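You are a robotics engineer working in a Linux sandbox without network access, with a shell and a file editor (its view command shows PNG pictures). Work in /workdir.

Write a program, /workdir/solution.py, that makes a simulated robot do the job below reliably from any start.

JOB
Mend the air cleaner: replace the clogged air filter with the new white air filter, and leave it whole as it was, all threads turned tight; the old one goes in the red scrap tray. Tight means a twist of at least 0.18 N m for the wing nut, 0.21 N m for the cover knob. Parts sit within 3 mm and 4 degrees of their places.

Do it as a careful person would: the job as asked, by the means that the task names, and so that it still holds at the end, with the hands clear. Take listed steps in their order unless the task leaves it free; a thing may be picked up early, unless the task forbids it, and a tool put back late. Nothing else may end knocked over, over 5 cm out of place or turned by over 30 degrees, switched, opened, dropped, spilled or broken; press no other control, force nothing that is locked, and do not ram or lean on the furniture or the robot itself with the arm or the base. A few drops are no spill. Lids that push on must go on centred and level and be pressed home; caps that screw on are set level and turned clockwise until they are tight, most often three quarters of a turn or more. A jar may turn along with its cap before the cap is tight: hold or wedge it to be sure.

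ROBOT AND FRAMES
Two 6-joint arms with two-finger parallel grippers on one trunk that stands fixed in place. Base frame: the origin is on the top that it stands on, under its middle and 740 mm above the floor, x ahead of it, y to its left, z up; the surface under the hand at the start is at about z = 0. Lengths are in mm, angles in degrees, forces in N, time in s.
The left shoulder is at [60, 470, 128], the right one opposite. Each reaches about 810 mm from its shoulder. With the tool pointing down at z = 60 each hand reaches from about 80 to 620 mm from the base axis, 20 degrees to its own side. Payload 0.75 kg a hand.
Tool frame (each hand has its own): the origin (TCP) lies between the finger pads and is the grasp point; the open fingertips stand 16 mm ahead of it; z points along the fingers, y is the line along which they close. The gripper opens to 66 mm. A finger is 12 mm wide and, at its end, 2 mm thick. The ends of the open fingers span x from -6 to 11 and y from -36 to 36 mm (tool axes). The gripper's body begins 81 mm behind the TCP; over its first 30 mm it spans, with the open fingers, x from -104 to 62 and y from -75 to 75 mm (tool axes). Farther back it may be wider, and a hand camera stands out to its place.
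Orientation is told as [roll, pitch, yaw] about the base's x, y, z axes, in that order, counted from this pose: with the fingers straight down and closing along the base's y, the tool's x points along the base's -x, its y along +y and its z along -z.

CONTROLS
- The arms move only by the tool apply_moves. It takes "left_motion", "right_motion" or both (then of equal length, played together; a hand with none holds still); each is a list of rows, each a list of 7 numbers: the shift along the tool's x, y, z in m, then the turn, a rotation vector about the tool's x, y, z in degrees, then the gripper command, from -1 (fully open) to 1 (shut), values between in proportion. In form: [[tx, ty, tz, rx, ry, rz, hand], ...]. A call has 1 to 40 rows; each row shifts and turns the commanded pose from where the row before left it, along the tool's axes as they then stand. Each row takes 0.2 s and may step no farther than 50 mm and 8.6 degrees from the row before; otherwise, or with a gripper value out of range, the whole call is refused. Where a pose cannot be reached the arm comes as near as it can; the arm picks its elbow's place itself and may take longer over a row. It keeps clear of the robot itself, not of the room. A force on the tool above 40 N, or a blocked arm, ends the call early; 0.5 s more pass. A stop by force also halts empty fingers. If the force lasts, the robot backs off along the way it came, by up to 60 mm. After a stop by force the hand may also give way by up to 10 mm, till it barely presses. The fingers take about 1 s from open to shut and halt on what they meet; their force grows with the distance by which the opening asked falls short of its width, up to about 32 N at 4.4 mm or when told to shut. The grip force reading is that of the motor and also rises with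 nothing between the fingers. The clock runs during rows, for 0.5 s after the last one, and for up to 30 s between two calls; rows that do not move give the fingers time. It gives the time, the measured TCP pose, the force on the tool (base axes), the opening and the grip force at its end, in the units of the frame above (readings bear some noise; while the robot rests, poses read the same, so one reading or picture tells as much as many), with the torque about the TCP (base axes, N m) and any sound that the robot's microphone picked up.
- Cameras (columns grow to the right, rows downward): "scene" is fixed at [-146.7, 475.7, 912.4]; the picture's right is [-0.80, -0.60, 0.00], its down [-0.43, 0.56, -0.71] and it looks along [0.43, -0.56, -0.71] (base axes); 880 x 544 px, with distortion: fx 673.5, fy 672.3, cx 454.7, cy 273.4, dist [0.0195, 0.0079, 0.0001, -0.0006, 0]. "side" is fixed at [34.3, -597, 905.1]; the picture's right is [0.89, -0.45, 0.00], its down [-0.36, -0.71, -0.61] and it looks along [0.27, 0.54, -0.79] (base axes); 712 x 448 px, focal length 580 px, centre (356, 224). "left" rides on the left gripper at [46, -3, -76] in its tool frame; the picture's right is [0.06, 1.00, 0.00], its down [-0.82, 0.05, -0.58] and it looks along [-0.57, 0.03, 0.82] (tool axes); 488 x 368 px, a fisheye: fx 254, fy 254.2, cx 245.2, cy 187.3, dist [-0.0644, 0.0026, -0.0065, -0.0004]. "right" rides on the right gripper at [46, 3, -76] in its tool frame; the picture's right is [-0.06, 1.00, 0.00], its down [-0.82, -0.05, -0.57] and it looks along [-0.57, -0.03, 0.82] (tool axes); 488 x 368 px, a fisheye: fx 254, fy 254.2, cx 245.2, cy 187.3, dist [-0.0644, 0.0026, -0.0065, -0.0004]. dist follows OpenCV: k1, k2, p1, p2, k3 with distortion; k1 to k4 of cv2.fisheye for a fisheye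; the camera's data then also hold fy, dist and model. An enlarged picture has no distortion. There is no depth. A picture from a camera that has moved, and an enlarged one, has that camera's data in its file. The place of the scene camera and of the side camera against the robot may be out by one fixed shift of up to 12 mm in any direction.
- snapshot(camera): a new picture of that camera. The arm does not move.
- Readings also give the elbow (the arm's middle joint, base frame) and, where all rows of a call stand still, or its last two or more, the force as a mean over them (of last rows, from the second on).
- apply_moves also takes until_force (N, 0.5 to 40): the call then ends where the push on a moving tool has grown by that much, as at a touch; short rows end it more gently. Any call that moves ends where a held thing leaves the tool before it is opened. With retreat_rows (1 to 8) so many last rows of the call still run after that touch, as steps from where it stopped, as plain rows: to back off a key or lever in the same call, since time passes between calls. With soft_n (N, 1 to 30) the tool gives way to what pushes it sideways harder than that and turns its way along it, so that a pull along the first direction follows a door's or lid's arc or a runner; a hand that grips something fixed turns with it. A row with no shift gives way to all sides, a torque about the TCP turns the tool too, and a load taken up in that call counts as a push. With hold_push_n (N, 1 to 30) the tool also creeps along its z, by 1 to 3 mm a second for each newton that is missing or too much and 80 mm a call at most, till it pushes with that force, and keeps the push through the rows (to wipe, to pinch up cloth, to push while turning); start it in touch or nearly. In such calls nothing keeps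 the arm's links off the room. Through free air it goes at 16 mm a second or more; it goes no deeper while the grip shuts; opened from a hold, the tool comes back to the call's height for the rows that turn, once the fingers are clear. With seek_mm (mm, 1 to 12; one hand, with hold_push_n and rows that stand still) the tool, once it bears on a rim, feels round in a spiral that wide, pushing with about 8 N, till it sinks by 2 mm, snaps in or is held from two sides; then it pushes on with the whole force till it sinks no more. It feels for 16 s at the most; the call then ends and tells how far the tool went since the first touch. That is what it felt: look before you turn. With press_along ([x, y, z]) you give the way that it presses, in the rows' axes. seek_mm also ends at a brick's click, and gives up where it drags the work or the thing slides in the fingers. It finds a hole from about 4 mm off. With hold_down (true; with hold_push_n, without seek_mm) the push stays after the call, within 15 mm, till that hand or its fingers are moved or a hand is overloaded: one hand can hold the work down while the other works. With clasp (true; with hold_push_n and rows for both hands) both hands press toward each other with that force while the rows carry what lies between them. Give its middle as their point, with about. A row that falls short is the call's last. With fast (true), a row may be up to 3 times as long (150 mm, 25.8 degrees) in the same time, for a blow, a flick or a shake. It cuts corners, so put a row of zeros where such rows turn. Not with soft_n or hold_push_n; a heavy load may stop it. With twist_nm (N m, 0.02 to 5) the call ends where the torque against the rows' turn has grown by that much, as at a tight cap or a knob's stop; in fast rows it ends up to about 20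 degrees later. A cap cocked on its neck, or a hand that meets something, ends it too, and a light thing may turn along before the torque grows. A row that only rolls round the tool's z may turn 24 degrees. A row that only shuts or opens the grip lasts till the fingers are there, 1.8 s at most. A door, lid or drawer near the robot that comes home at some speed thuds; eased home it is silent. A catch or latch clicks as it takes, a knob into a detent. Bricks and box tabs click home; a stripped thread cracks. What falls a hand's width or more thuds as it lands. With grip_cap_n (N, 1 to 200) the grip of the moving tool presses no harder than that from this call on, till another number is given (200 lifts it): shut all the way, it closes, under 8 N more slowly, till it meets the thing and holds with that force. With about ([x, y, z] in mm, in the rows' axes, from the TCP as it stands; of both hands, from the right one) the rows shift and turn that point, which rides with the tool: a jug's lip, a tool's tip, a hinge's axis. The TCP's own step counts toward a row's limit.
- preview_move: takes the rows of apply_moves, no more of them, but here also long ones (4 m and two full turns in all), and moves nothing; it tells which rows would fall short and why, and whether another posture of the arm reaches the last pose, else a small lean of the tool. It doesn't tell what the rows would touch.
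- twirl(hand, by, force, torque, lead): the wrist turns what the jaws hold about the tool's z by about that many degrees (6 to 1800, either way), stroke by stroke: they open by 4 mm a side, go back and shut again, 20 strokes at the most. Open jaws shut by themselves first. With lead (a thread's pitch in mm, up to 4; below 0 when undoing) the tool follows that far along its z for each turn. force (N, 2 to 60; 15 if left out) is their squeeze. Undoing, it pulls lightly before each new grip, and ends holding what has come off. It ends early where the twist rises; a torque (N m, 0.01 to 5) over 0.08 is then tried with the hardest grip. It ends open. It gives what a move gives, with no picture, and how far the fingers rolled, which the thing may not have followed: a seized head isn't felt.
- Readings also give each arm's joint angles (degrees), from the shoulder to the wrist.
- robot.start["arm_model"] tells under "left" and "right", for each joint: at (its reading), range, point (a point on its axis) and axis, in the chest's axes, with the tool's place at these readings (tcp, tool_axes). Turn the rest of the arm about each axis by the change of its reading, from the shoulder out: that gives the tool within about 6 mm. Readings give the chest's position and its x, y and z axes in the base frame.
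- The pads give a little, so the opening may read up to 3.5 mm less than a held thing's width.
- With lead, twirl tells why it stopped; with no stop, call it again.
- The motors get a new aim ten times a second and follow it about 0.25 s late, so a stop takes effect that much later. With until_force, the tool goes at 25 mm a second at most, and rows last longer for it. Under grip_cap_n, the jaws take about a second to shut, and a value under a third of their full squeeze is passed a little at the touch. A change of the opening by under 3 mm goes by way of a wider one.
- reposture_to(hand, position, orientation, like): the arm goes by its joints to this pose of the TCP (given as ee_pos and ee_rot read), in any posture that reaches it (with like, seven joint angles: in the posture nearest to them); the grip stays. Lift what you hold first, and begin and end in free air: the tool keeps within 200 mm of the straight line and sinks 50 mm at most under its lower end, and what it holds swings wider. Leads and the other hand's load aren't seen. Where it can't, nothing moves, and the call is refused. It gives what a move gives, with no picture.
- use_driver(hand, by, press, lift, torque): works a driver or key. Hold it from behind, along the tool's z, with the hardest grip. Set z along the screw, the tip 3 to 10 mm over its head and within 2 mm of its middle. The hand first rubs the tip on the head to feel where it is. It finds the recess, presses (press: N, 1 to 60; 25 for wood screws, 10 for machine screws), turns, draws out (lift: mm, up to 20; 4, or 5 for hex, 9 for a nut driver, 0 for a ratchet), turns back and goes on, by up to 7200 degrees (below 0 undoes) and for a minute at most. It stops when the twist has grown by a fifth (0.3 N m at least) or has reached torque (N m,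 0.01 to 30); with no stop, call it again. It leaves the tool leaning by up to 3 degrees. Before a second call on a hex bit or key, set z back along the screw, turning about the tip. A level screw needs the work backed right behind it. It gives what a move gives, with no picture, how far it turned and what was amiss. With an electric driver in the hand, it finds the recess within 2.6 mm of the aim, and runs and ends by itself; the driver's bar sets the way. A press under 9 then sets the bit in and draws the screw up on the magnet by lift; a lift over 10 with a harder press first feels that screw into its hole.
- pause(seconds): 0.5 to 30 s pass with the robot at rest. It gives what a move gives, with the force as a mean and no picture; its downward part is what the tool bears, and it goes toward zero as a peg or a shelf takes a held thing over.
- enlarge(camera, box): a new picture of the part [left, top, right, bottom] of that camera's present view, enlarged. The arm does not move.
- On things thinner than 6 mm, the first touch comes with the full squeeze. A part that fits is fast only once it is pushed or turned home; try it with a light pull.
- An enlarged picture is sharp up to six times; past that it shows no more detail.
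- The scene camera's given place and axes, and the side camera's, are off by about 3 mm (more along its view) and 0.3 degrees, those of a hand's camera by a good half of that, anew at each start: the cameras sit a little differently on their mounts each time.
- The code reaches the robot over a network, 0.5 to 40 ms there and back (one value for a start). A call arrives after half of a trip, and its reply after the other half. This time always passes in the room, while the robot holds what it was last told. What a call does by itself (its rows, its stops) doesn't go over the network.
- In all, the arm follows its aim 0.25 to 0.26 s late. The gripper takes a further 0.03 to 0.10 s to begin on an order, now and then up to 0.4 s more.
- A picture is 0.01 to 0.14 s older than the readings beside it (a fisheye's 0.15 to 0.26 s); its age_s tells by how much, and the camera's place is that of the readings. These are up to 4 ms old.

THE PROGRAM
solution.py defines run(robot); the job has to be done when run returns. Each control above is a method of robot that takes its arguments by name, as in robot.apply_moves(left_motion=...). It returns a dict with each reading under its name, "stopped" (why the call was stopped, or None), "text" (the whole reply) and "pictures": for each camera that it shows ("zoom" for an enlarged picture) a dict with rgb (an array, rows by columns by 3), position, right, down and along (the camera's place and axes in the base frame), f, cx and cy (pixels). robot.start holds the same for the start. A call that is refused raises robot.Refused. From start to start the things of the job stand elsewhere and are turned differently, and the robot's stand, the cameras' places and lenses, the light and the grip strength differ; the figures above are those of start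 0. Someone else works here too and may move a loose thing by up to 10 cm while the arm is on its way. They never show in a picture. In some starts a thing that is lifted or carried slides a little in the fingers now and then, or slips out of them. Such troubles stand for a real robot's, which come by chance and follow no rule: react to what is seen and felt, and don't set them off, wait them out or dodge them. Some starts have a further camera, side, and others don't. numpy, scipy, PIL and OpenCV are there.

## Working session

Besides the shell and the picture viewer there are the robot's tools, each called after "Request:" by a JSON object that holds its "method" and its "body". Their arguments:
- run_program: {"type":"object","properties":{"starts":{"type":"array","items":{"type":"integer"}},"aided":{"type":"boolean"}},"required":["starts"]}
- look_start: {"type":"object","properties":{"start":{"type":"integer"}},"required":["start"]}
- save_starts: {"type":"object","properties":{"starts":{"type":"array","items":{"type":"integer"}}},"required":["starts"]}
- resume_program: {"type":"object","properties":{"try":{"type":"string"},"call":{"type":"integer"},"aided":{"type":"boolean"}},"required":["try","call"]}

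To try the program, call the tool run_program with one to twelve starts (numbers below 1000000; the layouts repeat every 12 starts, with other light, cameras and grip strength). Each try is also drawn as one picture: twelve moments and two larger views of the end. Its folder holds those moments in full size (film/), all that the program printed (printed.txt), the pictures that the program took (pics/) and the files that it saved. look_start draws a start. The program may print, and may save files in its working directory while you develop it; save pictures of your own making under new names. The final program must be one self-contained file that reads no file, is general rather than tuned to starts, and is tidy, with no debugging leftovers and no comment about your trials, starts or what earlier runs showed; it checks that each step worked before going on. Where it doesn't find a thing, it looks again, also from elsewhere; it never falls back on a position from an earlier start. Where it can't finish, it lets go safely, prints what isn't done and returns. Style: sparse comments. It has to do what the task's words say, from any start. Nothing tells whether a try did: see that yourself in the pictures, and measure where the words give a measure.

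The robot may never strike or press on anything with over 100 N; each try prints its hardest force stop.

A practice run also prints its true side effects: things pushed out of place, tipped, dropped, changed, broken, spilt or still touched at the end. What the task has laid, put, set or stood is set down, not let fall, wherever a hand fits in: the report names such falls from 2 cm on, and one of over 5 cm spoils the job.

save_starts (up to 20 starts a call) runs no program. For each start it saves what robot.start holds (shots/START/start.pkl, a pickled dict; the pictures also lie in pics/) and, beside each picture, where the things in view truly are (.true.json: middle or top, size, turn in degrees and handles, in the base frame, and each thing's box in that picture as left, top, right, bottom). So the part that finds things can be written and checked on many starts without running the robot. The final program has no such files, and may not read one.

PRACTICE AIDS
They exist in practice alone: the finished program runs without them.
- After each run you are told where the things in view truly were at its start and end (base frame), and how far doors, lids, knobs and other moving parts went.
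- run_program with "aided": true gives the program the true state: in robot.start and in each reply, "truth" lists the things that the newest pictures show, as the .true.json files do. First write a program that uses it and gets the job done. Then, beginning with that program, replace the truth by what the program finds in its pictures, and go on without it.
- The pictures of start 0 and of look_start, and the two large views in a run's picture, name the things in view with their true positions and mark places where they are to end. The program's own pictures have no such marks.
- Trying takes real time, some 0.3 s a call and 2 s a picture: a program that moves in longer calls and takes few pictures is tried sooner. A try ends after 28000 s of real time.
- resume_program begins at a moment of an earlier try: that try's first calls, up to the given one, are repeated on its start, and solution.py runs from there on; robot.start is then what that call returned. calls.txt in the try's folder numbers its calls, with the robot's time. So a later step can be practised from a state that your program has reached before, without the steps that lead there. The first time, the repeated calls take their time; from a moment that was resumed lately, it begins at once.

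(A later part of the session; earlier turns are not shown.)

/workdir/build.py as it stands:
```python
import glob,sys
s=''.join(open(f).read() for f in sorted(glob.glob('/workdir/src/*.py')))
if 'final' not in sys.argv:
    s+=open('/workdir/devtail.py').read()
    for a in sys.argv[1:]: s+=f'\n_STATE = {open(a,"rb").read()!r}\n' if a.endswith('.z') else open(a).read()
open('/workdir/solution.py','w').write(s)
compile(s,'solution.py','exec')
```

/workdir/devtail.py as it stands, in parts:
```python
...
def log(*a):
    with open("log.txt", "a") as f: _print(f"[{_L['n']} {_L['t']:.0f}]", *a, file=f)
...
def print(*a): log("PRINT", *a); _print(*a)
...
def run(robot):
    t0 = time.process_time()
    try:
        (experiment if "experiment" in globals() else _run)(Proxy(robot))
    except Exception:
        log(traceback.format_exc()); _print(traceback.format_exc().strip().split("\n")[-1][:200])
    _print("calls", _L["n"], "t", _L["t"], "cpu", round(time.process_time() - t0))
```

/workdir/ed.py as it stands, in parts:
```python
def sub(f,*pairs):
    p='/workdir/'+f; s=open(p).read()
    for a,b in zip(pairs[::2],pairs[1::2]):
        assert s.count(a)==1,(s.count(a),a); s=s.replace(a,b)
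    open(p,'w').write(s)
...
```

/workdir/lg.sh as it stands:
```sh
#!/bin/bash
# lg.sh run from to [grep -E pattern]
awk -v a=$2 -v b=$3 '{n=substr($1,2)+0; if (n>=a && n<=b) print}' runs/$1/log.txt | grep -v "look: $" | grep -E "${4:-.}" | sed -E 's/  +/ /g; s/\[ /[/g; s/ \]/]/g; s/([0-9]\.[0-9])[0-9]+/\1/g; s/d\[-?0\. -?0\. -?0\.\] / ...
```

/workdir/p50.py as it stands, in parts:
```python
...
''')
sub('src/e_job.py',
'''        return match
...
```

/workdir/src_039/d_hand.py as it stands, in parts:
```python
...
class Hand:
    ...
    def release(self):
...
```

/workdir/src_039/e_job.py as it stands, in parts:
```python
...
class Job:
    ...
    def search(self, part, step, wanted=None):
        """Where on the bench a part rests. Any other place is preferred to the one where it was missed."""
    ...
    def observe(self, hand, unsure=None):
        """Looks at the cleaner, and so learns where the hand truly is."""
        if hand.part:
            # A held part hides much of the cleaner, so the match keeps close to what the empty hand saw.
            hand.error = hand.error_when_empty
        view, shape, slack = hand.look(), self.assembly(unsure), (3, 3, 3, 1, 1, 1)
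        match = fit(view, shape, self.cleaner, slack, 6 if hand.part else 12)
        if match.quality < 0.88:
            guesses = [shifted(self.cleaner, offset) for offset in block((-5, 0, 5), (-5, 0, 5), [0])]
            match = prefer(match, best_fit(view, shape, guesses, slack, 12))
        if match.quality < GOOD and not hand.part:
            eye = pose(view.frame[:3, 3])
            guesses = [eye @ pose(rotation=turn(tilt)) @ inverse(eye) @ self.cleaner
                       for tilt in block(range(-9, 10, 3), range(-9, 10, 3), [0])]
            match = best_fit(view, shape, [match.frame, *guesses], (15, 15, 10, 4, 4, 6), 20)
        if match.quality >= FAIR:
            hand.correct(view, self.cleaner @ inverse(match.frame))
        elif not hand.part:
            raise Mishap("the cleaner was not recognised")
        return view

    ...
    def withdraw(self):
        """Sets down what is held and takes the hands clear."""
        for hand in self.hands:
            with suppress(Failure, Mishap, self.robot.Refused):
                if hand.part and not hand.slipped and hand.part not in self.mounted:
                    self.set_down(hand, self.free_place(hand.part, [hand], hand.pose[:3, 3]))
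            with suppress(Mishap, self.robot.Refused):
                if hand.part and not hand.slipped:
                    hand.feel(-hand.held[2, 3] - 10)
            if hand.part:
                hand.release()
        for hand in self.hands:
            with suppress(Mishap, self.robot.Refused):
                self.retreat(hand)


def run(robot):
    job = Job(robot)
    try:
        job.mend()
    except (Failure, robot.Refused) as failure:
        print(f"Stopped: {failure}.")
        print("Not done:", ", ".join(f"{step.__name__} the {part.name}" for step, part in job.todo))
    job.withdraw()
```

```bash
cd /workdir && ./lg.sh 039_start178 480 900 "inspect|PRINT|tighten|twist" | head -50; echo; ./lg.sh 039_start168 300 1000 "clogged|tray" | head -30
```

```text
[496 688] inspect: filter plate [-0.7 0.5 122.7] tilt [0.0 0.0] yaw 19.9 q86 
[496 688] PRINT filter plate: 1.2 mm off its seat
[553 763] inspect: wing nut [-0.4 0.2 142.7] tilt [0.1 0.1] yaw 46.9 q87 
[558 774] l 28 d[0. 0. 0.9] r276 {'twist_nm': 0.2} p[261.2,25.0,160.3] q6 -156.9 F[-0.2,1.0,8.4] T-1 w14.0 
[562 777] inspect: wing nut [-0.0 -0.0 141.9] tilt [-0.5 0.0] yaw 132.1 q97 
[568 789] l 19 d[-0. 0. 0.6] r181 {'twist_nm': 0.2} p[260.8,25.5,158.2] q6 -157.2 F[-2.6,5.6,12.9] T4 w14.0 
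[572 792] inspect: wing nut [-0.2 0.1 141.0] tilt [0.1 -0.8] yaw -48.2 q95 
[578 804] l 19 d[0. -0. 0.6] r181 {'twist_nm': 0.2} p[261.7,24.9,159.0] q6 -157.7 F[-4.7,11.2,2.3] T7 w14.0 
[582 807] inspect: wing nut [-0.0 -0.0 140.6] tilt [-0.1 0.0] yaw 130.8 q98 
[586 815] l 19 d[-0. 0. 0.6] r180 {'twist_nm': 0.2} p[261.9,24.3,158.8] q6 -157.7 F[-3.5,6.5,4.0] T4 w13.6 
[590 818] inspect: wing nut [-0.1 0.1 139.8] tilt [0.1 -0.5] yaw -48.7 q97 
[598 833] l 19 d[-0. 0. 0.6] r181 {'twist_nm': 0.2} p[261.3,25.3,157.4] q6 -157.2 F[-1.6,3.7,10.8] T2 w14.0 
[602 836] inspect: wing nut [-0.1 0.0 139.2] tilt [-0.0 -0.2] yaw 131.2 q91 
[610 851] l 19 d[-0. 0. 0.6] r180 {'twist_nm': 0.2} p[261.0,25.4,157.0] q6 -157.4 F[-3.1,5.4,11.4] T2 w14.0 
[614 854] inspect: wing nut [-0.2 0.2 138.4] tilt [0.0 -0.6] yaw -48.2 q96 
[618 863] l 19 d[-0. 0. 0.6] r181 {'twist_nm': 0.2} p[262.7,24.0,156.0] q6 -157.6 F[-0.3,-1.1,7.5] T4 w14.0 
[622 866] inspect: wing nut [-0.1 0.0 137.9] tilt [-0.2 0.3] yaw 130.8 q94 
[630 880] l 18 d[0. 0. 0.6] r180 {'twist_nm': 0.2} p[261.3,25.1,154.9] q6 -157.3 F[-4.6,8.1,9.2] T6 w14.0 
[634 884] inspect: wing nut [-0.2 0.3 137.1] tilt [0.2 -0.9] yaw -48.4 q85 
[640 895] l 19 d[-0. 0. 0.6] r181 {'twist_nm': 0.2} p[261.3,25.3,154.0] q6 -157.0 F[-7.4,14.5,2.4] T4 w14.0 
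[644 898] inspect: wing nut [-0.1 0.0 136.6] tilt [-0.3 0.3] yaw 131.7 q87 
[651 911] l 19 d[0. -0. 0.6] r181 {'twist_nm': 0.2} p[260.7,25.8,155.0] q6 -157.4 F[-4.7,10.7,7.3] T8 w13.6 
[655 914] inspect: wing nut [-0.3 0.2 135.8] tilt [0.6 -1.1] yaw -47.8 q87 
[663 929] l 19 d[-0. 0. 0.6] r181 {'twist_nm': 0.2} p[261.2,25.4,153.6] q6 -157.5 F[-4.0,11.0,5.0] T5 w14.0 
[667 932] inspect: wing nut [-0.1 0.0 135.1] tilt [-0.7 0.0] yaw 131.3 q84 
[675 950] l 19 d[-0. 0. 0.6] r180 {'twist_nm': 0.2} p[263.1,23.4,150.7] q6 -153.6 F[3.4,-6.6,3.0] T-10 w13.6 STOP19 the torque grew by the amount asked
[679 954] twist_to: 0.3
[680 955] tighten: wing nut 0.3
[688 965] inspect: wing nut [-1.0 1.1 136.2] tilt [-0.0 0.2] yaw -20.3 q93 (best of 2) 
[688 965] PRINT wing nut: 2.0 mm off its seat,tight at 0.3 N m
[820 1138] inspect: cover [0.8 -0.8 72.3] tilt [-0.1 -0.0] yaw -0.5 q86 
[820 1138] PRINT cover: 1.3 mm off its seat
[874 1210] inspect: cover knob [0.1 0.6 166.4] tilt [-0.8 -0.7] yaw -134.2 q92 
[880 1222] l 28 d[0. 0. 0.7] r275 {'twist_nm': 0.3} p[261.5,25.1,185.6] q6 -157.6 F[-1.7,4.6,-0.3] T4 w26.4 
[884 1225] inspect: cover knob [0.0 0.2 166.0] tilt [1.2 -1.3] yaw -48.7 q89 
[888 1238] l 31 d[-0. 0. 0.8] r300 {'twist_nm': 0.3} p[261.3,25.1,186.1] q6 -157.5 F[2.9,-5.3,3.9] T4 w26.4 
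[892 1241] inspect: cover knob [-0.0 0.2 165.2] tilt [1.5 -0.9] yaw 11.1 q90 
[900 1260] l 31 d[-0. -0. 0.8] r300 {'twist_nm': 0.3} p[261.4,24.8,184.5] q6 -157.3 F[-1.3,1.3,7.9] T6 w26.4 

[370 541] > scrap clogged filter
[370 541] > take_off clogged filter
[377 551] inspect: clogged filter [0.0 0.0 72.9] tilt [-0.0 -0.1] yaw 0.7 q93 
[389 569] > fetch left clogged filter
[403 591] > pick_up left clogged filter
[403 591] > sight left clogged filter
[413 607] spot: clogged filter [161.9 -29.5 -4.0] tilt [-1.6 0.2] yaw 4.1 q99 (best of 3) 
[423 622] > sight left scrap tray
[431 638] spot: scrap tray [283.0 99.8 -1.2] tilt [-1.4 0.1] yaw -1.9 q100 
[445 661] > sight left scrap tray
[453 673] spot: scrap tray [282.8 100.0 -1.2] tilt [-1.9 -0.4] yaw -2.2 q100 
[453 673] > sight left clogged filter
[461 685] spot: clogged filter [285.1 67.6 0.8] tilt [-1.2 -0.9] yaw -1.8 q86 (best of 5) 
[939 1389] > sight left scrap tray
[950 1407] spot: scrap tray [282.7 100.1 -1.5] tilt [-1.8 -0.3] yaw -2.1 q100 
[950 1407] > sight left clogged filter
[958 1418] spot: clogged filter [285.8 67.0 1.2] tilt [-1.4 -0.7] yaw 0.1 q96 
```

```bash
cd /workdir && python3 sv.py h500 c3 039_start174 482 496 525 && W=190 ./lg.sh 039_start174 466 477 | head -30; W=190 ./lg.sh 039_start174 660 690 | head -60; ./lg.sh 039_start174 0 480 "free_place|search"
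```

```text
[466 674] observe: err [14.7 11.3 -2.4 1.4 1.8 4.7] q91
[466 674] inspect: filter plate [-0.5 0.7 122.2] tilt [-0.0 -0.0] yaw 0.7 q92 
[466 674] PRINT filter plate: 0.9 mm off its seat
[466 674] > install wing nut
[466 674] > fetch left wing nut
[466 674] > pick_up left wing nut
[466 674] > sight left wing nut
[467 675] l 2 d[0.8 -0.8 -48.5] p[252.3,14.9,251.5] q6 107.5 F[-4.0,9.4,-4.5] T2 w65.9 
[468 676] l 4 r75 p[252.7,13.5,251.9] q6 32.7 F[0.5,0.1,0.0] T2 w65.9 
[469 678] l 6 d[205.7 10.3 -9.9] r15 p[102.6,154.1,248.6] q6 33.3 F[0.0,-5.5,1.9] T-1 w65.9 
[470 679] l 4 d[6.0 4.7 130.0] p[106.8,157.7,122.9] q6 33.5 F[0.5,0.3,2.3] T1 w65.9 
[471 682] l 12 d[1.8 0.0 52.9] {'until_force': np.float64(11.0)} p[107.7,158.1,69.5] q6 33.7 F[0.4,0.8,2.2] T4 w65.9 
[471 682] feel: False z 67.1
[473 683] spot: wing nut [118.5 170.0 0.1] tilt [0.0 0.1] yaw -45.0 q0 (best of 5) 
[474 685] l 4 d[-4.3 -0.0 -121.0] p[108.1,161.2,180.1] q6 33.3 F[0.3,-0.9,-2.9] T-2 w65.9 
[476 686] spot: wing nut [197.5 133.5 -0.6] tilt [0.0 -0.3] yaw 128.7 q100 (best of 5) 
[477 689] l 1 r18 p[107.9,161.0,182.5] q6 15.6 F[1.0,-3.7,-0.4] T-2 w65.9 
[660 955] l 8 r-180 p[256.1,10.9,158.7] q6 22.3 F[-2.8,8.9,-2.4] T2 w45.6 
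[661 956] l 1 p[256.5,11.5,158.6] q6 22.7 F[1.7,-2.3,6.7] T2 w14.0 
[662 957] l 1 d[-0.0 -0.0 2.] p[256.4,11.5,158.6] q6 22.7 F[1.6,-4.1,10.1] T-3 w14.0 
[663 961] l 19 d[0. 0. 0.6] r180 {'twist_nm': 0.2} p[254.1,13.2,158.2] q6 -157.4 F[-6.5,13.0,0.4] T3 w14.0 
[664 962] l 1 p[255.0,11.5,156.6] q6 -157.5 F[-3.4,7.7,-2.4] T4 w46.1 
[665 963] l 1 d[-0.0 -0.0 -2.] p[255.5,10.9,157.6] q6 -157.5 F[-1.0,0.4,-0.4] T-1 w46.1 
[667 964] observe: err [14.2 12.4 -2.1 1.6 1.5 5.0] q84 (wide)
[667 964] inspect: wing nut [-0.2 0.2 135.6] tilt [0.4 -0.7] yaw 140.6 q96 
[668 967] l 8 r-180 p[256.0,10.3,157.1] q6 21.6 F[-1.3,1.8,0.6] T0 w46.1 
[669 969] l 5 d[0.0 0.0 0.9] p[257.6,10.6,155.1] q6 22.0 F[1.5,-3.7,1.9] T-6 w46.1 
[670 970] l 5 d[0.5 -0.0 -3.7] p[257.3,10.1,155.9] q6 22.0 F[3.3,-7.9,2.1] T-1 w46.1 
[671 972] l 5 d[0.4 0.3 -2.0] p[256.0,10.0,156.7] q6 22.7 F[3.3,-8.7,2.3] T1 w46.1 
[672 973] l 5 d[-0.2 1.0 -1.4] p[258.0,10.2,155.8] q6 22.0 F[3.6,-9.7,0.8] T-2 w46.1 
[672 973] approach: miss [-0.7 0.5 3.0 -0.2 -0.0 0.1] lag [-3.9 10.0 0.7 2.4 1.4 -0.0]
[673 975] l 1 p[257.6,10.9,153.5] q6 22.0 F[2.6,-7.3,0.0] T0 w19.5 
[674 976] l 1 p[257.6,10.8,153.7] q6 22.0 F[1.1,-2.3,-1.1] T0 w46.5 
[675 977] l 4 d[0.3 0.3 -30.] p[256.8,13.0,181.3] q6 22.0 F[-0.1,-0.9,-3.5] T-3 w46.5 
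[675 977] PRINT Trying again: the fingers missed the wing nut
[675 977] > install wing nut
[676 978] l 2 d[3.2 1.9 -61.4] p[253.8,19.1,253.0] q6 22.1 F[-3.8,9.3,-4.6] T1 w65.5 
[677 980] l 4 r-85 p[253.5,19.3,252.7] q6 107.1 F[-2.0,5.7,-3.6] T-6 w65.5 
[678 980] l 1 d[1.4 -0.0 -0.0] p[253.6,18.0,250.6] q6 107.2 F[3.6,-8.4,5.3] T1 w65.5 
[679 981] l 1 d[2.4 -6.1 17.3] p[255.3,12.7,243.2] q6 107.2 F[0.8,-0.9,2.1] T-1 w65.5 
[680 983] l 8 d[0.4 -0.4 33.4] {'until_force': np.float64(15.7)} p[256.3,7.9,197.0] q6 107.3 F[4.4,-9.7,3.0] T0 w65.5 
[680 983] feel: False z 194.8
[682 984] observe: err [14.4 11.1 -2.7 1.4 1.6 4.7] q93
[682 984] inspect: wing nut [-0.6 -0.3 136.2] tilt [0.2 -0.4] yaw 140.9 q98 
[683 986] l 4 r85 p[256.4,8.3,197.3] q6 23.2 F[5.1,-9.0,2.9] T1 w46.5 
[684 988] l 5 d[-1.1 0.6 20.7] p[258.8,7.1,178.7] q6 22.6 F[4.1,-7.5,2.8] T2 w46.5 
[685 989] l 5 d[4.7 2.3 -0.0] p[257.5,11.6,173.9] q6 22.6 F[5.0,-12.1,2.2] T-2 w46.5 
[686 991] l 5 d[0.6 0.0 -3.4] p[256.1,11.6,178.4] q6 23.3 F[5.5,-10.7,2.6] T2 w46.5 
[687 992] l 5 d[-0.2 0.6 -0.3] p[258.0,12.6,178.2] q6 22.5 F[4.2,-10.8,1.8] T0 w46.5 
[687 992] approach: miss [-0.9 -0.5 0.6 -0.0 0.1 0.1] lag [-3.9 9.2 2.8 2.1 1.4 -0.]
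[688 994] l 5 d[-0.0 -0.2 18.2] {'until_force': np.float64(8.0)} p[257.3,12.2,160.0] q6 22.6 F[5.4,-9.9,1.6] T-3 w46.5 
[688 994] feel: False z 157.3
[689 995] l 1 p[256.4,11.7,159.1] q6 22.7 F[4.3,-11.0,1.2] T1 w13.9 
[690 996] l 1 d[-0.0 -0.0 2.] p[256.4,11.7,159.1] q6 22.7 F[2.8,-8.5,2.3] T1 w13.9 
[2 0] search: air cleaner [269.9 24.4 -0.] tilt [0. 0.] yaw -0.4 q60 2
[4 0] search: new filter [372.8 57.3 0.] tilt [0. 0.] yaw 3.8 q75 4
[6 0] search: scrap tray [291.5 405.5 -0.] tilt [0. 0.] yaw -0.1 q72 6
[113 172] free_place: [200. 170. 0.]
[143 218] free_place: [350. 220. 0.]
[271 404] free_place: [120. 170. 0.]
[299 443] free_place: [150. 250. 0.]
```

View /workdir/pics/m.png

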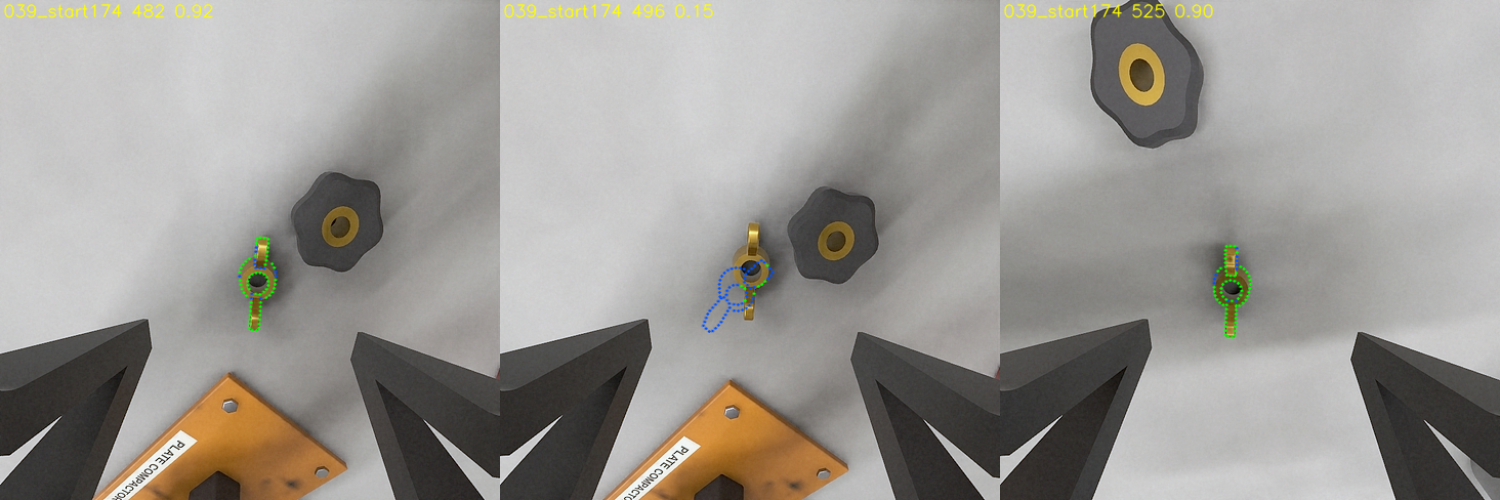

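```bash
cd /workdir && W=190 ./lg.sh 039_start168 431 447 | head -40
```

```text
[431 638] look: in hand [-1.0 -3.1 43.6] tilt [0.0 -1.0] yaw 73.7 q87 
[431 638] spot: scrap tray [283.0 99.8 -1.2] tilt [-1.4 0.1] yaw -1.9 q100 
[431 638] > set_down left 
[432 639] l 6 d[2.1 0.9 -144.1] p[265.8,121.3,304.8] q6 59.1 F[-4.1,6.7,-5.6] T-1 w52.4 
[433 640] l 2 r32 p[266.4,120.1,304.7] q6 27.6 F[-3.7,6.9,-6.3] T5 w52.4 
[434 641] l 1 d[-22.5 -7.0 0.4] r-1 p[281.5,102.6,305.4] q6 27.4 F[-3.6,7.1,-6.3] T-4 w52.4 
[435 642] l 2 d[-5. -1.0 46.5] p[286.7,94.8,251.3] q6 27.5 F[5.1,-10.0,3.3] T0 w52.4 
[436 650] l 35 d[3.0 0.8 167.5] {'until_force': np.float64(11.0)} p[289.3,96.2,95.4] q6 27.5 F[0.8,-1.9,2.0] T6 w52.4 
[437 651] l 4 d[0.2 0.0 11.6] {'until_force': np.float64(11.0)} p[289.4,96.3,84.1] q6 27.5 F[0.2,-1.2,2.2] T3 w52.4 
[437 651] feel: False z 84.1 foot 40.4 [286.6 97.7] 
[439 652] look: in hand [-1.1 -3.1 43.4] tilt [-0.0 -1.2] yaw 71.8 q87 
[440 654] l 5 d[0.1 -0.0 11.5] r2 p[290.4,98.6,73.2] q6 26.1 F[0.3,-0.1,2.8] T0 w52.4 
[441 655] l 5 d[3.5 -3.0 4.8] p[286.8,97.0,67.1] q6 26.1 F[0.2,-0.6,2.2] T-1 w52.4 
[441 655] approach: miss [-0.9 0.9 1.1 0.0 0.1 0.1] lag [-2.5 -0.4 -2.1 -0.4 0.4 -0.0]
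[442 657] l 12 d[0.9 0.2 49.9] {'until_force': np.float64(5.0)} p[287.2,96.3,45.4] q6 26.4 F[-1.8,2.4,-0.6] T3 w52.4 STOP8 the force on the tool changed by as much as was asked
[443 658] l 7 d[0.5 0.1 28.2] {'until_force': np.float64(5.0)} p[288.6,94.0,45.4] q6 26.6 F[0.7,-2.1,0.3] T1 w52.4 STOP3 the force on the tool changed by as much as was asked
[443 658] feel: True z 45.4 foot 1.9 [286.3 95.2] 
[444 660] l 1 p[287.5,95.6,45.3] q6 26.6 F[1.4,-0.7,-0.8] T-3 w66.0 
[445 661] l 6 d[-0.9 -0.2 -50.9] p[285.3,99.0,86.9] q6 26.5 F[0.2,-1.4,-4.3] T-2 w66.0 
[445 661] > sight left scrap tray
[446 663] l 5 d[-0.1 0.5 -147.7] p[282.4,97.4,231.9] q6 26.6 F[0.1,-1.7,-2.6] T0 w66.0 
[447 664] l 2 r-31 p[283.0,97.4,239.1] q6 57.3 F[-1.0,2.7,-3.6] T-1 w66.0 
```

```bash
cd /workdir && cat t45.py; python3 t45.py 2>&1 | tail -70; grep -H "Trying again" runs/0[1-3]*/printed.txt | grep -v "03[2-8]_" | cut -c6-120
```

```text
import re,os,numpy as np
H={'new filter':44,'clogged filter':44,'filter plate':19.5,'wing nut':21,'cover':90,'cover knob':22}
for run in sorted(os.listdir('runs')):
    if run[:3] not in ('019','020','022','025','028','031'): continue
    part=None; ev=[]; last=None
    for l in open(f'runs/{run}/log.txt'):
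        m=re.search(r'> (take_off|put_on|pick_up (?:left|right)) (.*)',l)
        if m: part=m.group(2).strip(); last=None; step=m.group(1)[:4]
        m=re.search(r'^\[(\d+).*look: in hand \[\s*(\S+)\s+(\S+)\s+([-\d.]+)\s*\] tilt \[\s*(\S+)\s+([-\d.]+)',l)
        if m and part in H:
            z=float(m.group(4))-H[part]
            if z-(last or 0)>3: ev.append(f"{part}/{step}@{m.group(1)} +{z:.0f}")
            last=z
        m=re.search(r'^\[(\d+).*PRINT.*the (.*) slipped',l)
        if m: ev.append(f"OUT {m.group(2)}/{step}@{m.group(1)}")
    if ev: print(run,'; '.join(ev))
019_start108 OUT filter plate/take@311
019_start109 filter plate/put_@576 +4
019_start114 clogged filter/take@371 +3; cover/put_@700 +4
019_start115 filter plate/take@420 +3
019_start116 filter plate/put_@497 +4
019_start118 filter plate/take@350 +4
019_start119 clogged filter/pick@382 +7
020_start120 OUT filter plate/put_@458
020_start127 OUT filter plate/put_@468
020_start129 OUT filter plate/take@300
020_start130 filter plate/take@327 +4
020_start131 clogged filter/pick@367 +10
022_start111 new filter/put_@444 +10; new filter/put_@503 +13; new filter/put_@510 +16; new filter/put_@526 +16; new filter/put_@598 +16; new filter/put_@648 +16; OUT new filter/put_@683; cover knob/put_@990 +5; cover knob/put_@996 +8
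022_start129 OUT filter plate/put_@449; cover knob/put_@719 +3
025_start133 clogged filter/pick@389 +3
025_start135 filter plate/take@317 +4; cover knob/put_@709 +4
025_start136 OUT filter plate/take@288
025_start141 cover knob/put_@754 +3
025_start142 clogged filter/take@358 +6
028_start145 OUT filter plate/take@337; OUT new filter/put_@475
028_start148 OUT filter plate/take@317
028_start151 OUT wing nut/put_@630
028_start152 clogged filter/take@353 +6
031_start157 OUT cover/put_@737
031_start160 filter plate/take@307 +3
031_start162 OUT filter plate/take@344
031_start165 clogged filter/take@339 +8
031_start166 filter plate/take@337 +5
017_start11/printed.txt:Trying again: the right hand was stopped
017_start11/printed.txt:Trying again: the right hand was stopped
017_start11/printed.txt:Trying again: the fingers did not get round the new filter
017_start11/printed.txt:Trying again: the right hand was stopped
017_start11/printed.txt:Trying again: the right hand was stopped
017_start11/printed.txt:Trying again: the right hand was stopped
017_start11/printed.txt:Trying again: the right hand was stopped
017_start2/printed.txt:Trying again: the new filter is out of the right hand's reach
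017_start2/printed.txt:Trying again: something is in the left hand's way
017_start7/printed.txt:Trying again: the cover slipped
017_start7/printed.txt:Trying again: the fingers did not get round the cover
017_start7/printed.txt:Trying again: the fingers did not get round the cover
017_start7/printed.txt:Trying again: the fingers did not get round the cover
017_start7/printed.txt:Trying again: the fingers did not get round the cover
017_start7/printed.txt:Trying again: the fingers did not get round the cover
019_start108/printed.txt:Trying again: the filter plate slipped
019_start111/printed.txt:Trying again: the fingers missed the wing nut
019_start111/printed.txt:Trying again: something is in the left hand's way
019_start111/printed.txt:Trying again: something is in the left hand's way
019_start111/printed.txt:Trying again: something is in the left hand's way
019_start112/printed.txt:Trying again: the right hand was stopped
019_start115/printed.txt:Trying again: something is in the left hand's way
019_start115/printed.txt:Trying again: the left hand was stopped
019_start115/printed.txt:Trying again: the left hand was stopped
019_start118/printed.txt:Trying again: something is in the left hand's way
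019_start118/printed.txt:Trying again: the fingers missed the new filter
020_start120/printed.txt:Trying again: the filter plate slipped
020_start127/printed.txt:Trying again: the left hand was stopped
020_start127/printed.txt:Trying again: the filter plate slipped
020_start129/printed.txt:Trying again: the filter plate slipped
020_start130/printed.txt:Trying again: the fingers missed the wing nut
022_start111/printed.txt:Trying again: the new filter does not go onto the stud
022_start111/printed.txt:Trying again: the new filter does not go onto the stud
022_start111/printed.txt:Trying again: the new filter does not go onto the stud
022_start111/printed.txt:Trying again: the new filter does not go onto the stud
022_start111/printed.txt:Trying again: the new filter slipped
022_start115/printed.txt:Trying again: the cover does not go onto the stud
022_start121/printed.txt:Trying again: the fingers did not get round the new filter
022_start129/printed.txt:Trying again: the filter plate slipped
025_start136/printed.txt:Trying again: the filter plate slipped
028_start145/printed.txt:Trying again: the filter plate slipped
028_start145/printed.txt:Trying again: the new filter slipped
028_start148/printed.txt:Trying again: the filter plate slipped
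028_start148/printed.txt:Trying again: the fingers did not get round the filter plate
028_start148/printed.txt:Trying again: the fingers did not get round the filter plate
028_start148/printed.txt:Trying again: the fingers did not get round the filter plate
028_start148/printed.txt:Trying again: the fingers did not get round the filter plate
028_start148/printed.txt:Trying again: the fingers did not get round the filter plate
028_start151/printed.txt:Trying again: the wing nut slipped
030_start148/printed.txt:Trying again: the right hand did not see the filter plate
031_start157/printed.txt:Trying again: the cover slipped
031_start157/printed.txt:Trying again: the cover was not seen from near
031_start157/printed.txt:Trying again: the cover was not seen from near
031_start157/printed.txt:Trying again: the cover was not seen from near
031_start157/printed.txt:Trying again: the cover was not seen from near
031_start157/printed.txt:Trying again: the cover was not seen from near
031_start158/printed.txt:Trying again: the new filter has turned in the fingers
031_start158/printed.txt:Trying again: the new filter does not go onto the stud
031_start158/printed.txt:Trying again: the new filter has turned in the fingers
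031_start162/printed.txt:Trying again: the filter plate slipped
039_start174/printed.txt:Trying again: the fingers missed the wing nut
039_start174/printed.txt:Trying again: the fingers missed the wing nut
```

```bash
cd /workdir && W=170 ./lg.sh 028_start151 618 640 | head -50; ls runs/032_start158 runs/033_start158; cat runs/032_start158/printed.txt runs/033_start158/printed.txt
```

```text
[618 849] l 5 d[-0.1 0.1 2.5] p[264.6,25.5,196.7] q6 87.1 F[3.9,-6.8,3.6] T-1 w12.8 
[619 850] l 5 d[0.0 -0.6 0.3] p[265.1,25.0,198.6] q6 87.1 F[2.9,-4.9,3.9] T-7 w12.8 
[620 852] l 5 d[-0.0 -0.1 1.6] p[263.9,25.2,193.3] q6 87.1 F[4.2,-7.6,4.0] T-6 w12.8 
[621 853] l 5 d[-0.1 -0.7 -2.1] p[265.1,24.3,197.6] q6 87.1 F[3.7,-5.7,3.8] T-6 w12.8 
[621 853] approach: miss [-0.2 0.3 -1.3 0.1 -0.0 0.0] lag [10.7 -0.7 -0.9 -3.5 -1.0 0.0]
[623 854] look: in hand [4.9 -1.6 20.7] tilt [-9.7 2.7] yaw 160.0 q93 
[623 854] observe: err [4.5 1.1 3.6 -1.0 0.8 0.0] q94 held [0.1 1.6 180.4] tilt [-0.0 0.0] yaw 45.0
[624 856] l 13 d[-9.1 3.7 55.6] {'until_force': np.float64(5.7)} p[264.4,24.2,179.4] q6 86.9 F[0.8,-2.6,-1.5] T5 w12.8 STOP4 the force on the tool changed by as much as w
[625 857] l 9 d[-6.2 2.5 37.8] {'until_force': np.float64(5.0)} p[264.2,24.2,175.2] q6 86.8 F[2.0,-5.1,0.2] T2 w12.8 STOP2 the force on the tool changed by as much as was
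[626 858] l 8 d[-5.5 2.3 33.6] {'until_force': np.float64(5.0)} p[264.2,24.2,170.9] q6 86.7 F[2.2,-6.1,0.2] T1 w12.8 STOP2 the force on the tool changed by as much as was
[627 859] l 7 d[-4.8 2.0 29.4] {'until_force': np.float64(5.0)} p[264.4,24.3,167.7] q6 86.6 F[1.7,-3.3,0.1] T2 w12.5 STOP2 the force on the tool changed by as much as was
[628 860] l 7 d[-4.3 1.7 26.2] {'until_force': np.float64(5.0)} p[264.3,24.4,163.9] q6 86.6 F[1.3,-2.4,-1.1] T0 w12.5 STOP2 the force on the tool changed by as much as wa
[629 861] l 6 d[-3.7 1.5 22.5] {'until_force': np.float64(5.0)} p[264.4,23.9,163.4] q6 86.6 F[4.9,-6.4,3.5] T-2 w12.5 STOP2 the force on the tool changed by as much as wa
[629 861] feel: True z 167.1 foot 146.3
[630 862] l 2 d[6.0 -2.1 -36.7] p[265.1,22.5,175.5] q6 87.3 F[-4.3,5.5,-34.0] T8 w5.5 
[630 862] PRINT Trying again: the wing nut slipped
[632 864] l 1 p[263.8,22.6,190.1] q6 87.3 F[1.1,-0.9,-3.6] T3 w45.3 
[633 865] l 3 d[4.0 -1.6 -24.6] p[263.5,23.0,226.2] q6 88.2 F[-4.4,9.6,-5.6] T3 w45.3 
[633 865] > locate left wing nut
[634 867] l 4 d[3.2 0.4 27.8] r-20 p[259.4,19.4,198.1] q6 110.8 F[3.0,-6.4,4.0] T-5 w66.0 
[636 868] observe: err [3.8 1.4 3.4 -1.1 0.8 0.0] q89
[636 868] inspect: wing nut [-0.0 -0.1 142.8] tilt [-0.1 0.3] yaw 50.8 q92 
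[636 868] > install wing nut
[637 869] l 1 d[-0.3 -0.5 1.9] p[259.7,19.3,197.0] q6 110.9 F[2.3,-6.6,4.0] T-1 w66.0 
[639 870] observe: err [3.8 1.2 3.7 -1.1 0.8 0.0] q91
[639 870] inspect: wing nut [0. -0.0 142.5] tilt [-0.1 0.4] yaw 50.8 q92 
[640 871] l 5 d[-2.4 1.6 18.5] r-6 p[262.9,22.4,171.7] q6 116.3 F[5.5,-11.1,3.3] T-3 w46.0 
runs/032_start158:
calls.txt
film
film.png
fits
log.txt
pics
printed.txt
solution.py

runs/033_start158:
calls.txt
film
film.png
fits
log.txt
pics
printed.txt
solution.py
calls 483 t 666.4 cpu 3
new filter 200 [ 390. -340.] -> [381.0, -365.0, 25.0] 0
new filter the fingers did not get round the new filter
cover 200 [ 340. -240.] -> [191.0, 20.0, 40.0] 90
cover knob 200 [ 330. -250.] -> [322.0, -273.0, 11.0] 180
wing nut 200 [ 260. -220.] -> [213.0, -320.0, 6.0] 122
filter plate 200 [ 240. -230.] -> [260.0, -236.0, 7.0] 180
calls 513 t 708.5 cpu 2
```

```bash
cd /workdir && python3 - <<'E'
import re,glob,numpy as np
for f in sorted(glob.glob('runs/039_*/log.txt')+glob.glob('runs/031_*/log.txt')):
    out=[];free=[];steps=[];tight=False
    for l in open(f):
        m=re.search(r"rows d\[.*\] r(-?\d+) (\{'twist_nm'.*?\})? ?p\[.* T(-?\d+) w\S+ (.*)",l)
        if m and m.group(2):
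            if 'torque' in m.group(4): tight=True; steps=[int(m.group(3))]
            else: free.append(int(m.group(3))); tight=False
        elif m and tight and m.group(1)=='4': steps.append(int(m.group(3)))
        m=re.search(r'tighten: (.*) (\S+)$',l)
        if m: out.append(f"{m.group(1)[:5]} free {min(free)}..{max(free)} steps {steps} -> {m.group(2)}"); free=[]; tight=False
    print(f[5:17],' | '.join(out))
E
```

```text
031_start156 wing  free 4..10 steps [-5, 34, 48] -> 0.38 | cover free 2..7 steps [-29, 26, 51] -> 0.40
031_start157 wing  free 0..7 steps [-4, 32, 40, 43] -> 0.37
031_start158 wing  free 3..11 steps [-7, 34, 38, 46] -> 0.37 | cover free -1..11 steps [-40, 19, 48, 54] -> 0.51
031_start159 wing  free 2..8 steps [-12, 26, 41] -> 0.37 | cover free 3..7 steps [-34, 24, 50, 50] -> 0.49
031_start160 wing  free 1..10 steps [2, 35, 45] -> 0.35 | cover free 2..6 steps [-33, 23, 49] -> 0.38
031_start161 wing  free 1..10 steps [-6, 32, 34, 37] -> 0.36 | cover free 2..11 steps [-39, 20, 50] -> 0.38
031_start162 wing  free 0..8 steps [1, 31, 37, 44] -> 0.35 | cover free -1..7 steps [-27, 26, 52] -> 0.46
031_start163 wing  free 0..11 steps [-3, 31, 32, 41] -> 0.36 | cover free 1..6 steps [-34, 24, 54] -> 0.49
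031_start164 wing  free 1..7 steps [-6, 34, 39, 46] -> 0.37 | cover free 3..6 steps [-36, 21, 48] -> 0.44
031_start165 wing  free 4..10 steps [-7, 36] -> 0.34 | cover free 0..8 steps [-38, 24, 43] -> 0.39
031_start166 wing  free 3..11 steps [-2, 32, 41, 48] -> 0.42 | cover free 3..8 steps [-41, 21, 48] -> 0.41
031_start167 wing  free 1..7 steps [-6, 37, 38, 42, 51] -> 0.38 | cover free 1..9 steps [-28, 27, 47] -> 0.39
039_start168 wing  free 2..12 steps [-4, 27, 29, 40, 43] -> 0.35 | cover free 0..7 steps [-37, 20, 44] -> 0.41
039_start169 wing  free 2..9 steps [-6, 31, 41, 42] -> 0.35 | cover free 3..9 steps [-40, 23, 48] -> 0.41
039_start170 wing  free -1..9 steps [-8, 36, 37, 43, 48] -> 0.40 | cover free 0..8 steps [-32, 29, 50, 55] -> 0.43
039_start171 wing  free 2..7 steps [-5, 31, 26, 34] -> 0.33 | cover free 3..7 steps [-35, 28, 52] -> 0.41
039_start172 wing  free -1..8 steps [-2, 38, 45] -> 0.41 | cover free 0..9 steps [-37, 25, 48] -> 0.45
039_start173 wing  free 3..9 steps [0, 31, 43] -> 0.33 | cover free -1..10 steps [-35, 19, 49] -> 0.40
039_start174 wing  free 3..10 steps [-5, 35, 39, 44] -> 0.37 | cover free 2..7 steps [-28, 34, 48] -> 0.43
039_start175 wing  free 0..10 steps [-1, 30, 41, 44] -> 0.35 | cover free 0..8 steps [-41, 24, 47] -> 0.38
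039_start176 wing  free 2..6 steps [-3, 31, 38, 41] -> 0.35 | cover free 5..8 steps [-42, 11, 50] -> 0.46
039_start177 wing  free 4..10 steps [-2, 35] -> 0.33 | cover free 3..9 steps [-39, 24, 51] -> 0.43
039_start178 wing  free -1..8 steps [-10, 23, 53] -> 0.38 | cover free 3..9 steps [-33, 22, 47] -> 0.39
039_start179 wing  free -1..11 steps [-4, 29, 37, 44] -> 0.40 | cover free 2..8 steps [-35, 24, 51] -> 0.40
```

```bash
cd /workdir && python3 build.py final && grep -nE '"""|#' solution.py | cut -c1-150; python3 -m pyflakes solution.py 2>&1 | head; wc -l solution.py
```

```text
1:"""Replace the filter of the air cleaner.
6:"""
21:    """The job cannot go on."""
25:    """A step went wrong and can be tried again."""
28:# ---------------------------------------------------------------- geometry
51:    """The shortest turn that takes direction a to direction b."""
83:    """How far two frames lie apart, seen from above."""
92:    """The frame shifted, and turned about its own origin, by a change given in the base's axes."""
101:    """Poses that lead straight from start to end, a row apart."""
107:# ---------------------------------------------------------------- models
109:# Colour of a surface against its surroundings, as weights of red, green and blue.
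117:# A shape is a list of convex pieces. Later pieces hide earlier ones, and one without colour only hides.
118:# Brass pieces make one body, with no edges between them, and so do red ones.
143:    """A filter that is known by one side of its end caps."""
155:    """The tips and far edges of the fingers' inner faces, which stand out against the bench."""
188:# Toppled parts: where the upright frame comes to lie, and what is seen of them.
200:# ---------------------------------------------------------------- vision
203:    """Channel gains that make the bench grey."""
221:    """A picture with its lens and the pose of its camera."""
260:        """Indices and pixels of the points that bound a convex piece."""
266:        """Adds the pixels that a shape covers to a mask."""
275:    """Visible edge samples of a shape: its own points, pixels, outward normals and colours of the inside."""
302:    """Offset and strength of the best matching picture edge along each normal."""
321:    """The pose near guess at which the shape's edges lie on those of an enlarged picture.
325:    """
352:    """The first match, unless the other is clearly better."""
361:    """The upright poses within area (two corners on the bench) at which the picture is most like the shape."""
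390:    """The pixels that show nothing but the bench top."""
407:    """For each cell of the bench, the height above which some camera has seen free air."""
428:        """A lookup of the height of things within margin of points, with these shapes added."""
442:# ---------------------------------------------------------------- hands
449:# Points on the underside of the fingers and of the gripper's body, in the tool's frame.
455:    """One arm. Its pose is its reading put right by what its camera has seen."""
496:        """The force that the joints of a nearly straight arm add to the reading."""
500:        """Takes on that the view was truly taken from a corrected pose."""
513:        """The command that brings the tool to a true pose, leaning outward if it lies too far off."""
522:        """Moves the aim through these poses. Returns whether the guard stopped it; any other stop is raised."""
563:        """Comes down on the target, each time the same way so that friction acts alike, till it is met."""
574:        """Goes up or down by so much. Returns whether something held it back on the way."""
587:        """Turns on in small steps till the wrist reads this torque at rest. Returns the highest reading."""
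614:        # After a stop on torque, only the free wrist shows how far the aim has turned.
620:        """The pose of the tool that puts the held part at this frame."""
631:        """Tells from the open fingers in a picture how far the camera sits off its given place."""
639:        """An enlarged picture taken at rest. It also tells how a held part sits in the fingers."""
660:# ---------------------------------------------------------------- the job
664:    """A way in which a part rests, and how it is then gripped."""
666:    hold: float = 0             # height of the TCP above its foot
667:    width: float = 0            # between the fingers
668:    clear: float = OPEN         # opening of the fingers that clears it
669:    period: float = 0           # angle after which it is gripped alike; 0 if round
670:    play: float = 0             # angle by which it may lie turned between the fingers
671:    aside: float = 0            # how far the grip lies off its axis
672:    white: bool = None          # tells the two filters apart
673:    toppled: np.ndarray = None  # where the upright frame has come to lie
697:    """A thing of the job. It takes its shape and grip from its present posture."""
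700:    others: tuple = ()          # the postures in which a fall may leave it
701:    seat: float = 0             # height of its foot in the cleaner
702:    entry: float = STUD_TIP     # height of its foot when its hole begins to guide it
703:    bore: float = 0             # height of that hole above its foot
705:    thread: float = 0           # how far it rises before its thread lets go
706:    torque: float = 0           # what the wrist must read when it is tight, friction included
718:        """Likely frames within an area of the bench, in each posture that the part may be in."""
725:# Below this height a loose thing may be in the way.
727:# The middle of the fingers lies this far from the TCP along the tool's x.
759:    # ---- finding things
762:        """Pictures of the bench, each with a way to make views: from the fixed cameras, then from the hands."""
776:        """The view, with the other parts hidden so that they are not taken for this one."""
786:        """Where on the bench a part rests. Any other place is preferred to the one where it was missed."""
811:        """The cleaner's shape as it now stands."""
820:        """Looks at the cleaner, and so learns where the hand truly is."""
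822:            # A held part hides much of the cleaner, so the match keeps close to what the empty hand saw.
841:        """Measures the topmost part on the stud. Returns how well it was seen."""
857:        """How far the topmost part stands above its seat."""
863:        """The best match for a part that rests on the bench within span of where it was."""
874:        """Brings the hand over a part on the bench and measures where it is."""
913:        """Looks all round from over the cleaner, to learn where the hand truly is and where there is room."""
917:            # Which end of the base is the long one is hard to tell from afar.
922:    # ---- getting about
931:        """This hand if it reaches the part, else the nearest one."""
948:        """Goes to the target over whatever lies between, with the other hand out of the way."""
981:        """A tool pose on the stud's axis, by default with the camera where it sees most of the base."""
988:        """Brings the open hand over the topmost part on the stud."""
993:        """The tool poses, within the wrist's range, that grip a part at this frame."""
999:        """How deep the points of each hull lie in or near things."""
1009:        """The roomiest grip on a loose part. Outside the tray, the tool may lean away from something tall."""
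1019:        """A bare place on the bench where these hands can set a part down and take it up again."""
1031:        # The strip that both hands reach is kept free for passing parts over.
1035:    # ---- handling parts
1038:        """Closes on a part from wherever the open hand stands over it."""
1082:        """Holds a toppled part out; the other hand takes it by its top and sets it down upright."""
1107:        """Gets a loose part into this hand; the other hand brings it over if it is out of reach."""
1120:        """Grips the topmost part with the wrist as near to this angle as can be."""
1138:        """Lifts the topmost part off the stud, undoing its thread first if it has one."""
1159:        """Brings the held part to the target, till its hole is seen within tolerance of the target's axis."""
1169:        """Lowers the held part over the stud till it rests."""
1192:        """Screws a part down. Returns the torque that it held, or 0 if it never came tight."""
1209:    # ---- the steps; each goes on from whatever state a mishap has left
1229:        """Someone may have moved the scrapped part in the meantime."""
1250:        """Lets go of what is on the stud, and finds a part that has slipped out of the fingers."""
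1271:        """Looks for a fallen part on the stud, then on the bench."""
1304:        """Sets down what is held and takes the hands clear."""
python3.13: No module named pyflakes
1326 solution.py
```

```bash
cd /workdir && python3 - <<'E'
import ast,collections
s=open('solution.py').read(); t=ast.parse(s)
names=collections.Counter()
for n in ast.walk(t):
    if isinstance(n,ast.Name): names[n.id]+=1
    elif isinstance(n,ast.Attribute): names[n.attr]+=1
for n in ast.walk(t):
    if isinstance(n,(ast.FunctionDef,ast.ClassDef)) and names[n.name]==0: print('unused def',n.name)
    if isinstance(n,(ast.Import,ast.ImportFrom)):
        for a in n.names:
            if names[a.asname or a.name]==0: print('unused import',a.name)
for n in t.body:
    if isinstance(n,ast.Assign):
        for x in ast.walk(n.targets[0]):
            if isinstance(x,ast.Name) and names[x.id]<2: print('unused const',x.id)
for f in ast.walk(t):
    if isinstance(f,ast.FunctionDef):
        loads={x.id for x in ast.walk(f) if isinstance(x,ast.Name) and isinstance(x.ctx,ast.Load)}
        for a in f.args.args:
            if a.arg not in loads and a.arg!='self': print('unused arg',f.name,a.arg)
        for x in ast.walk(f):
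            if isinstance(x,ast.Name) and isinstance(x.ctx,ast.Store) and x.id not in loads and x.id!='_': print('unused local',f.name,x.id)
E
```

```text
unused def __init__
unused def __init__
unused def __init__
unused def __post_init__
unused def __getattr__
unused def __init__
```

```bash
cd /workdir && python3 - <<'E'
import re,glob
drop=['How far two frames lie apart','Poses that lead straight','The shortest turn that takes','The tips and far edges','Channel gains that make','A picture with its lens','Adds the pixels that a shape','The first match, unless','The pixels that show nothing','The pose of the tool that puts','The cleaner\'s shape as it now','How far the topmost part stands','This hand if it reaches','Brings the open hand over','The tool poses, within the wrist','Closes on a part from wherever','Grips the topmost part with','Lowers the held part over','Sets down what is held','Looks for a fallen part','Likely frames within an area','The best match for a part that','Brings the hand over a part on','A bare place on the bench','Lifts the topmost part off','Indices and pixels of the points','Goes to the target over','Looks at the cleaner, and so','How deep the points of each']
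n=0
for f in glob.glob('src/*.py'):
    L=open(f).read().split('\n'); K=[l for l in L if not any(l.strip().startswith('"""'+d) for d in drop)]
    n+=len(L)-len(K); open(f,'w').write('\n'.join(K))
print(n,len(drop))
from ed import *
sub('src/e_job.py','except (Failure, robot.Refused) as failure:','except Exception as failure:',
'''            if hand.part:
                hand.release()
        for hand''','''            with suppress(Mishap, self.robot.Refused):
                if hand.part:
                    hand.release()
        for hand''')
E
sed -i 's/^    _print("calls"/    _print("calls"/' devtail.py
cat >> devtail.py <<'E'
_mend = Job.mend
def _m(j):
    try: _mend(j)
    except Exception: log(traceback.format_exc()); raise
Job.mend = _m
E
python3 build.py; tail -32 src/e_job.py
```

```text
29 29

    def mend(self):
        if self.worker is None:
            self.persist(self.survey)
        while self.todo:
            self.persist(*self.todo[0])
            del self.todo[0]

    def withdraw(self):
        for hand in self.hands:
            with suppress(Failure, Mishap, self.robot.Refused):
                if hand.part and not hand.slipped and hand.part not in self.mounted:
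                    self.set_down(hand, self.free_place(hand.part, [hand], hand.pose[:3, 3]))
            with suppress(Mishap, self.robot.Refused):
                if hand.part and not hand.slipped:
                    hand.feel(-hand.held[2, 3] - 10)
            with suppress(Mishap, self.robot.Refused):
                if hand.part:
                    hand.release()
        for hand in self.hands:
            with suppress(Mishap, self.robot.Refused):
                self.retreat(hand)


def run(robot):
    job = Job(robot)
    try:
        job.mend()
    except Exception as failure:
        print(f"Stopped: {failure}.")
        print("Not done:", ", ".join(f"{step.__name__} the {part.name}" for step, part in job.todo))
    job.withdraw()
```

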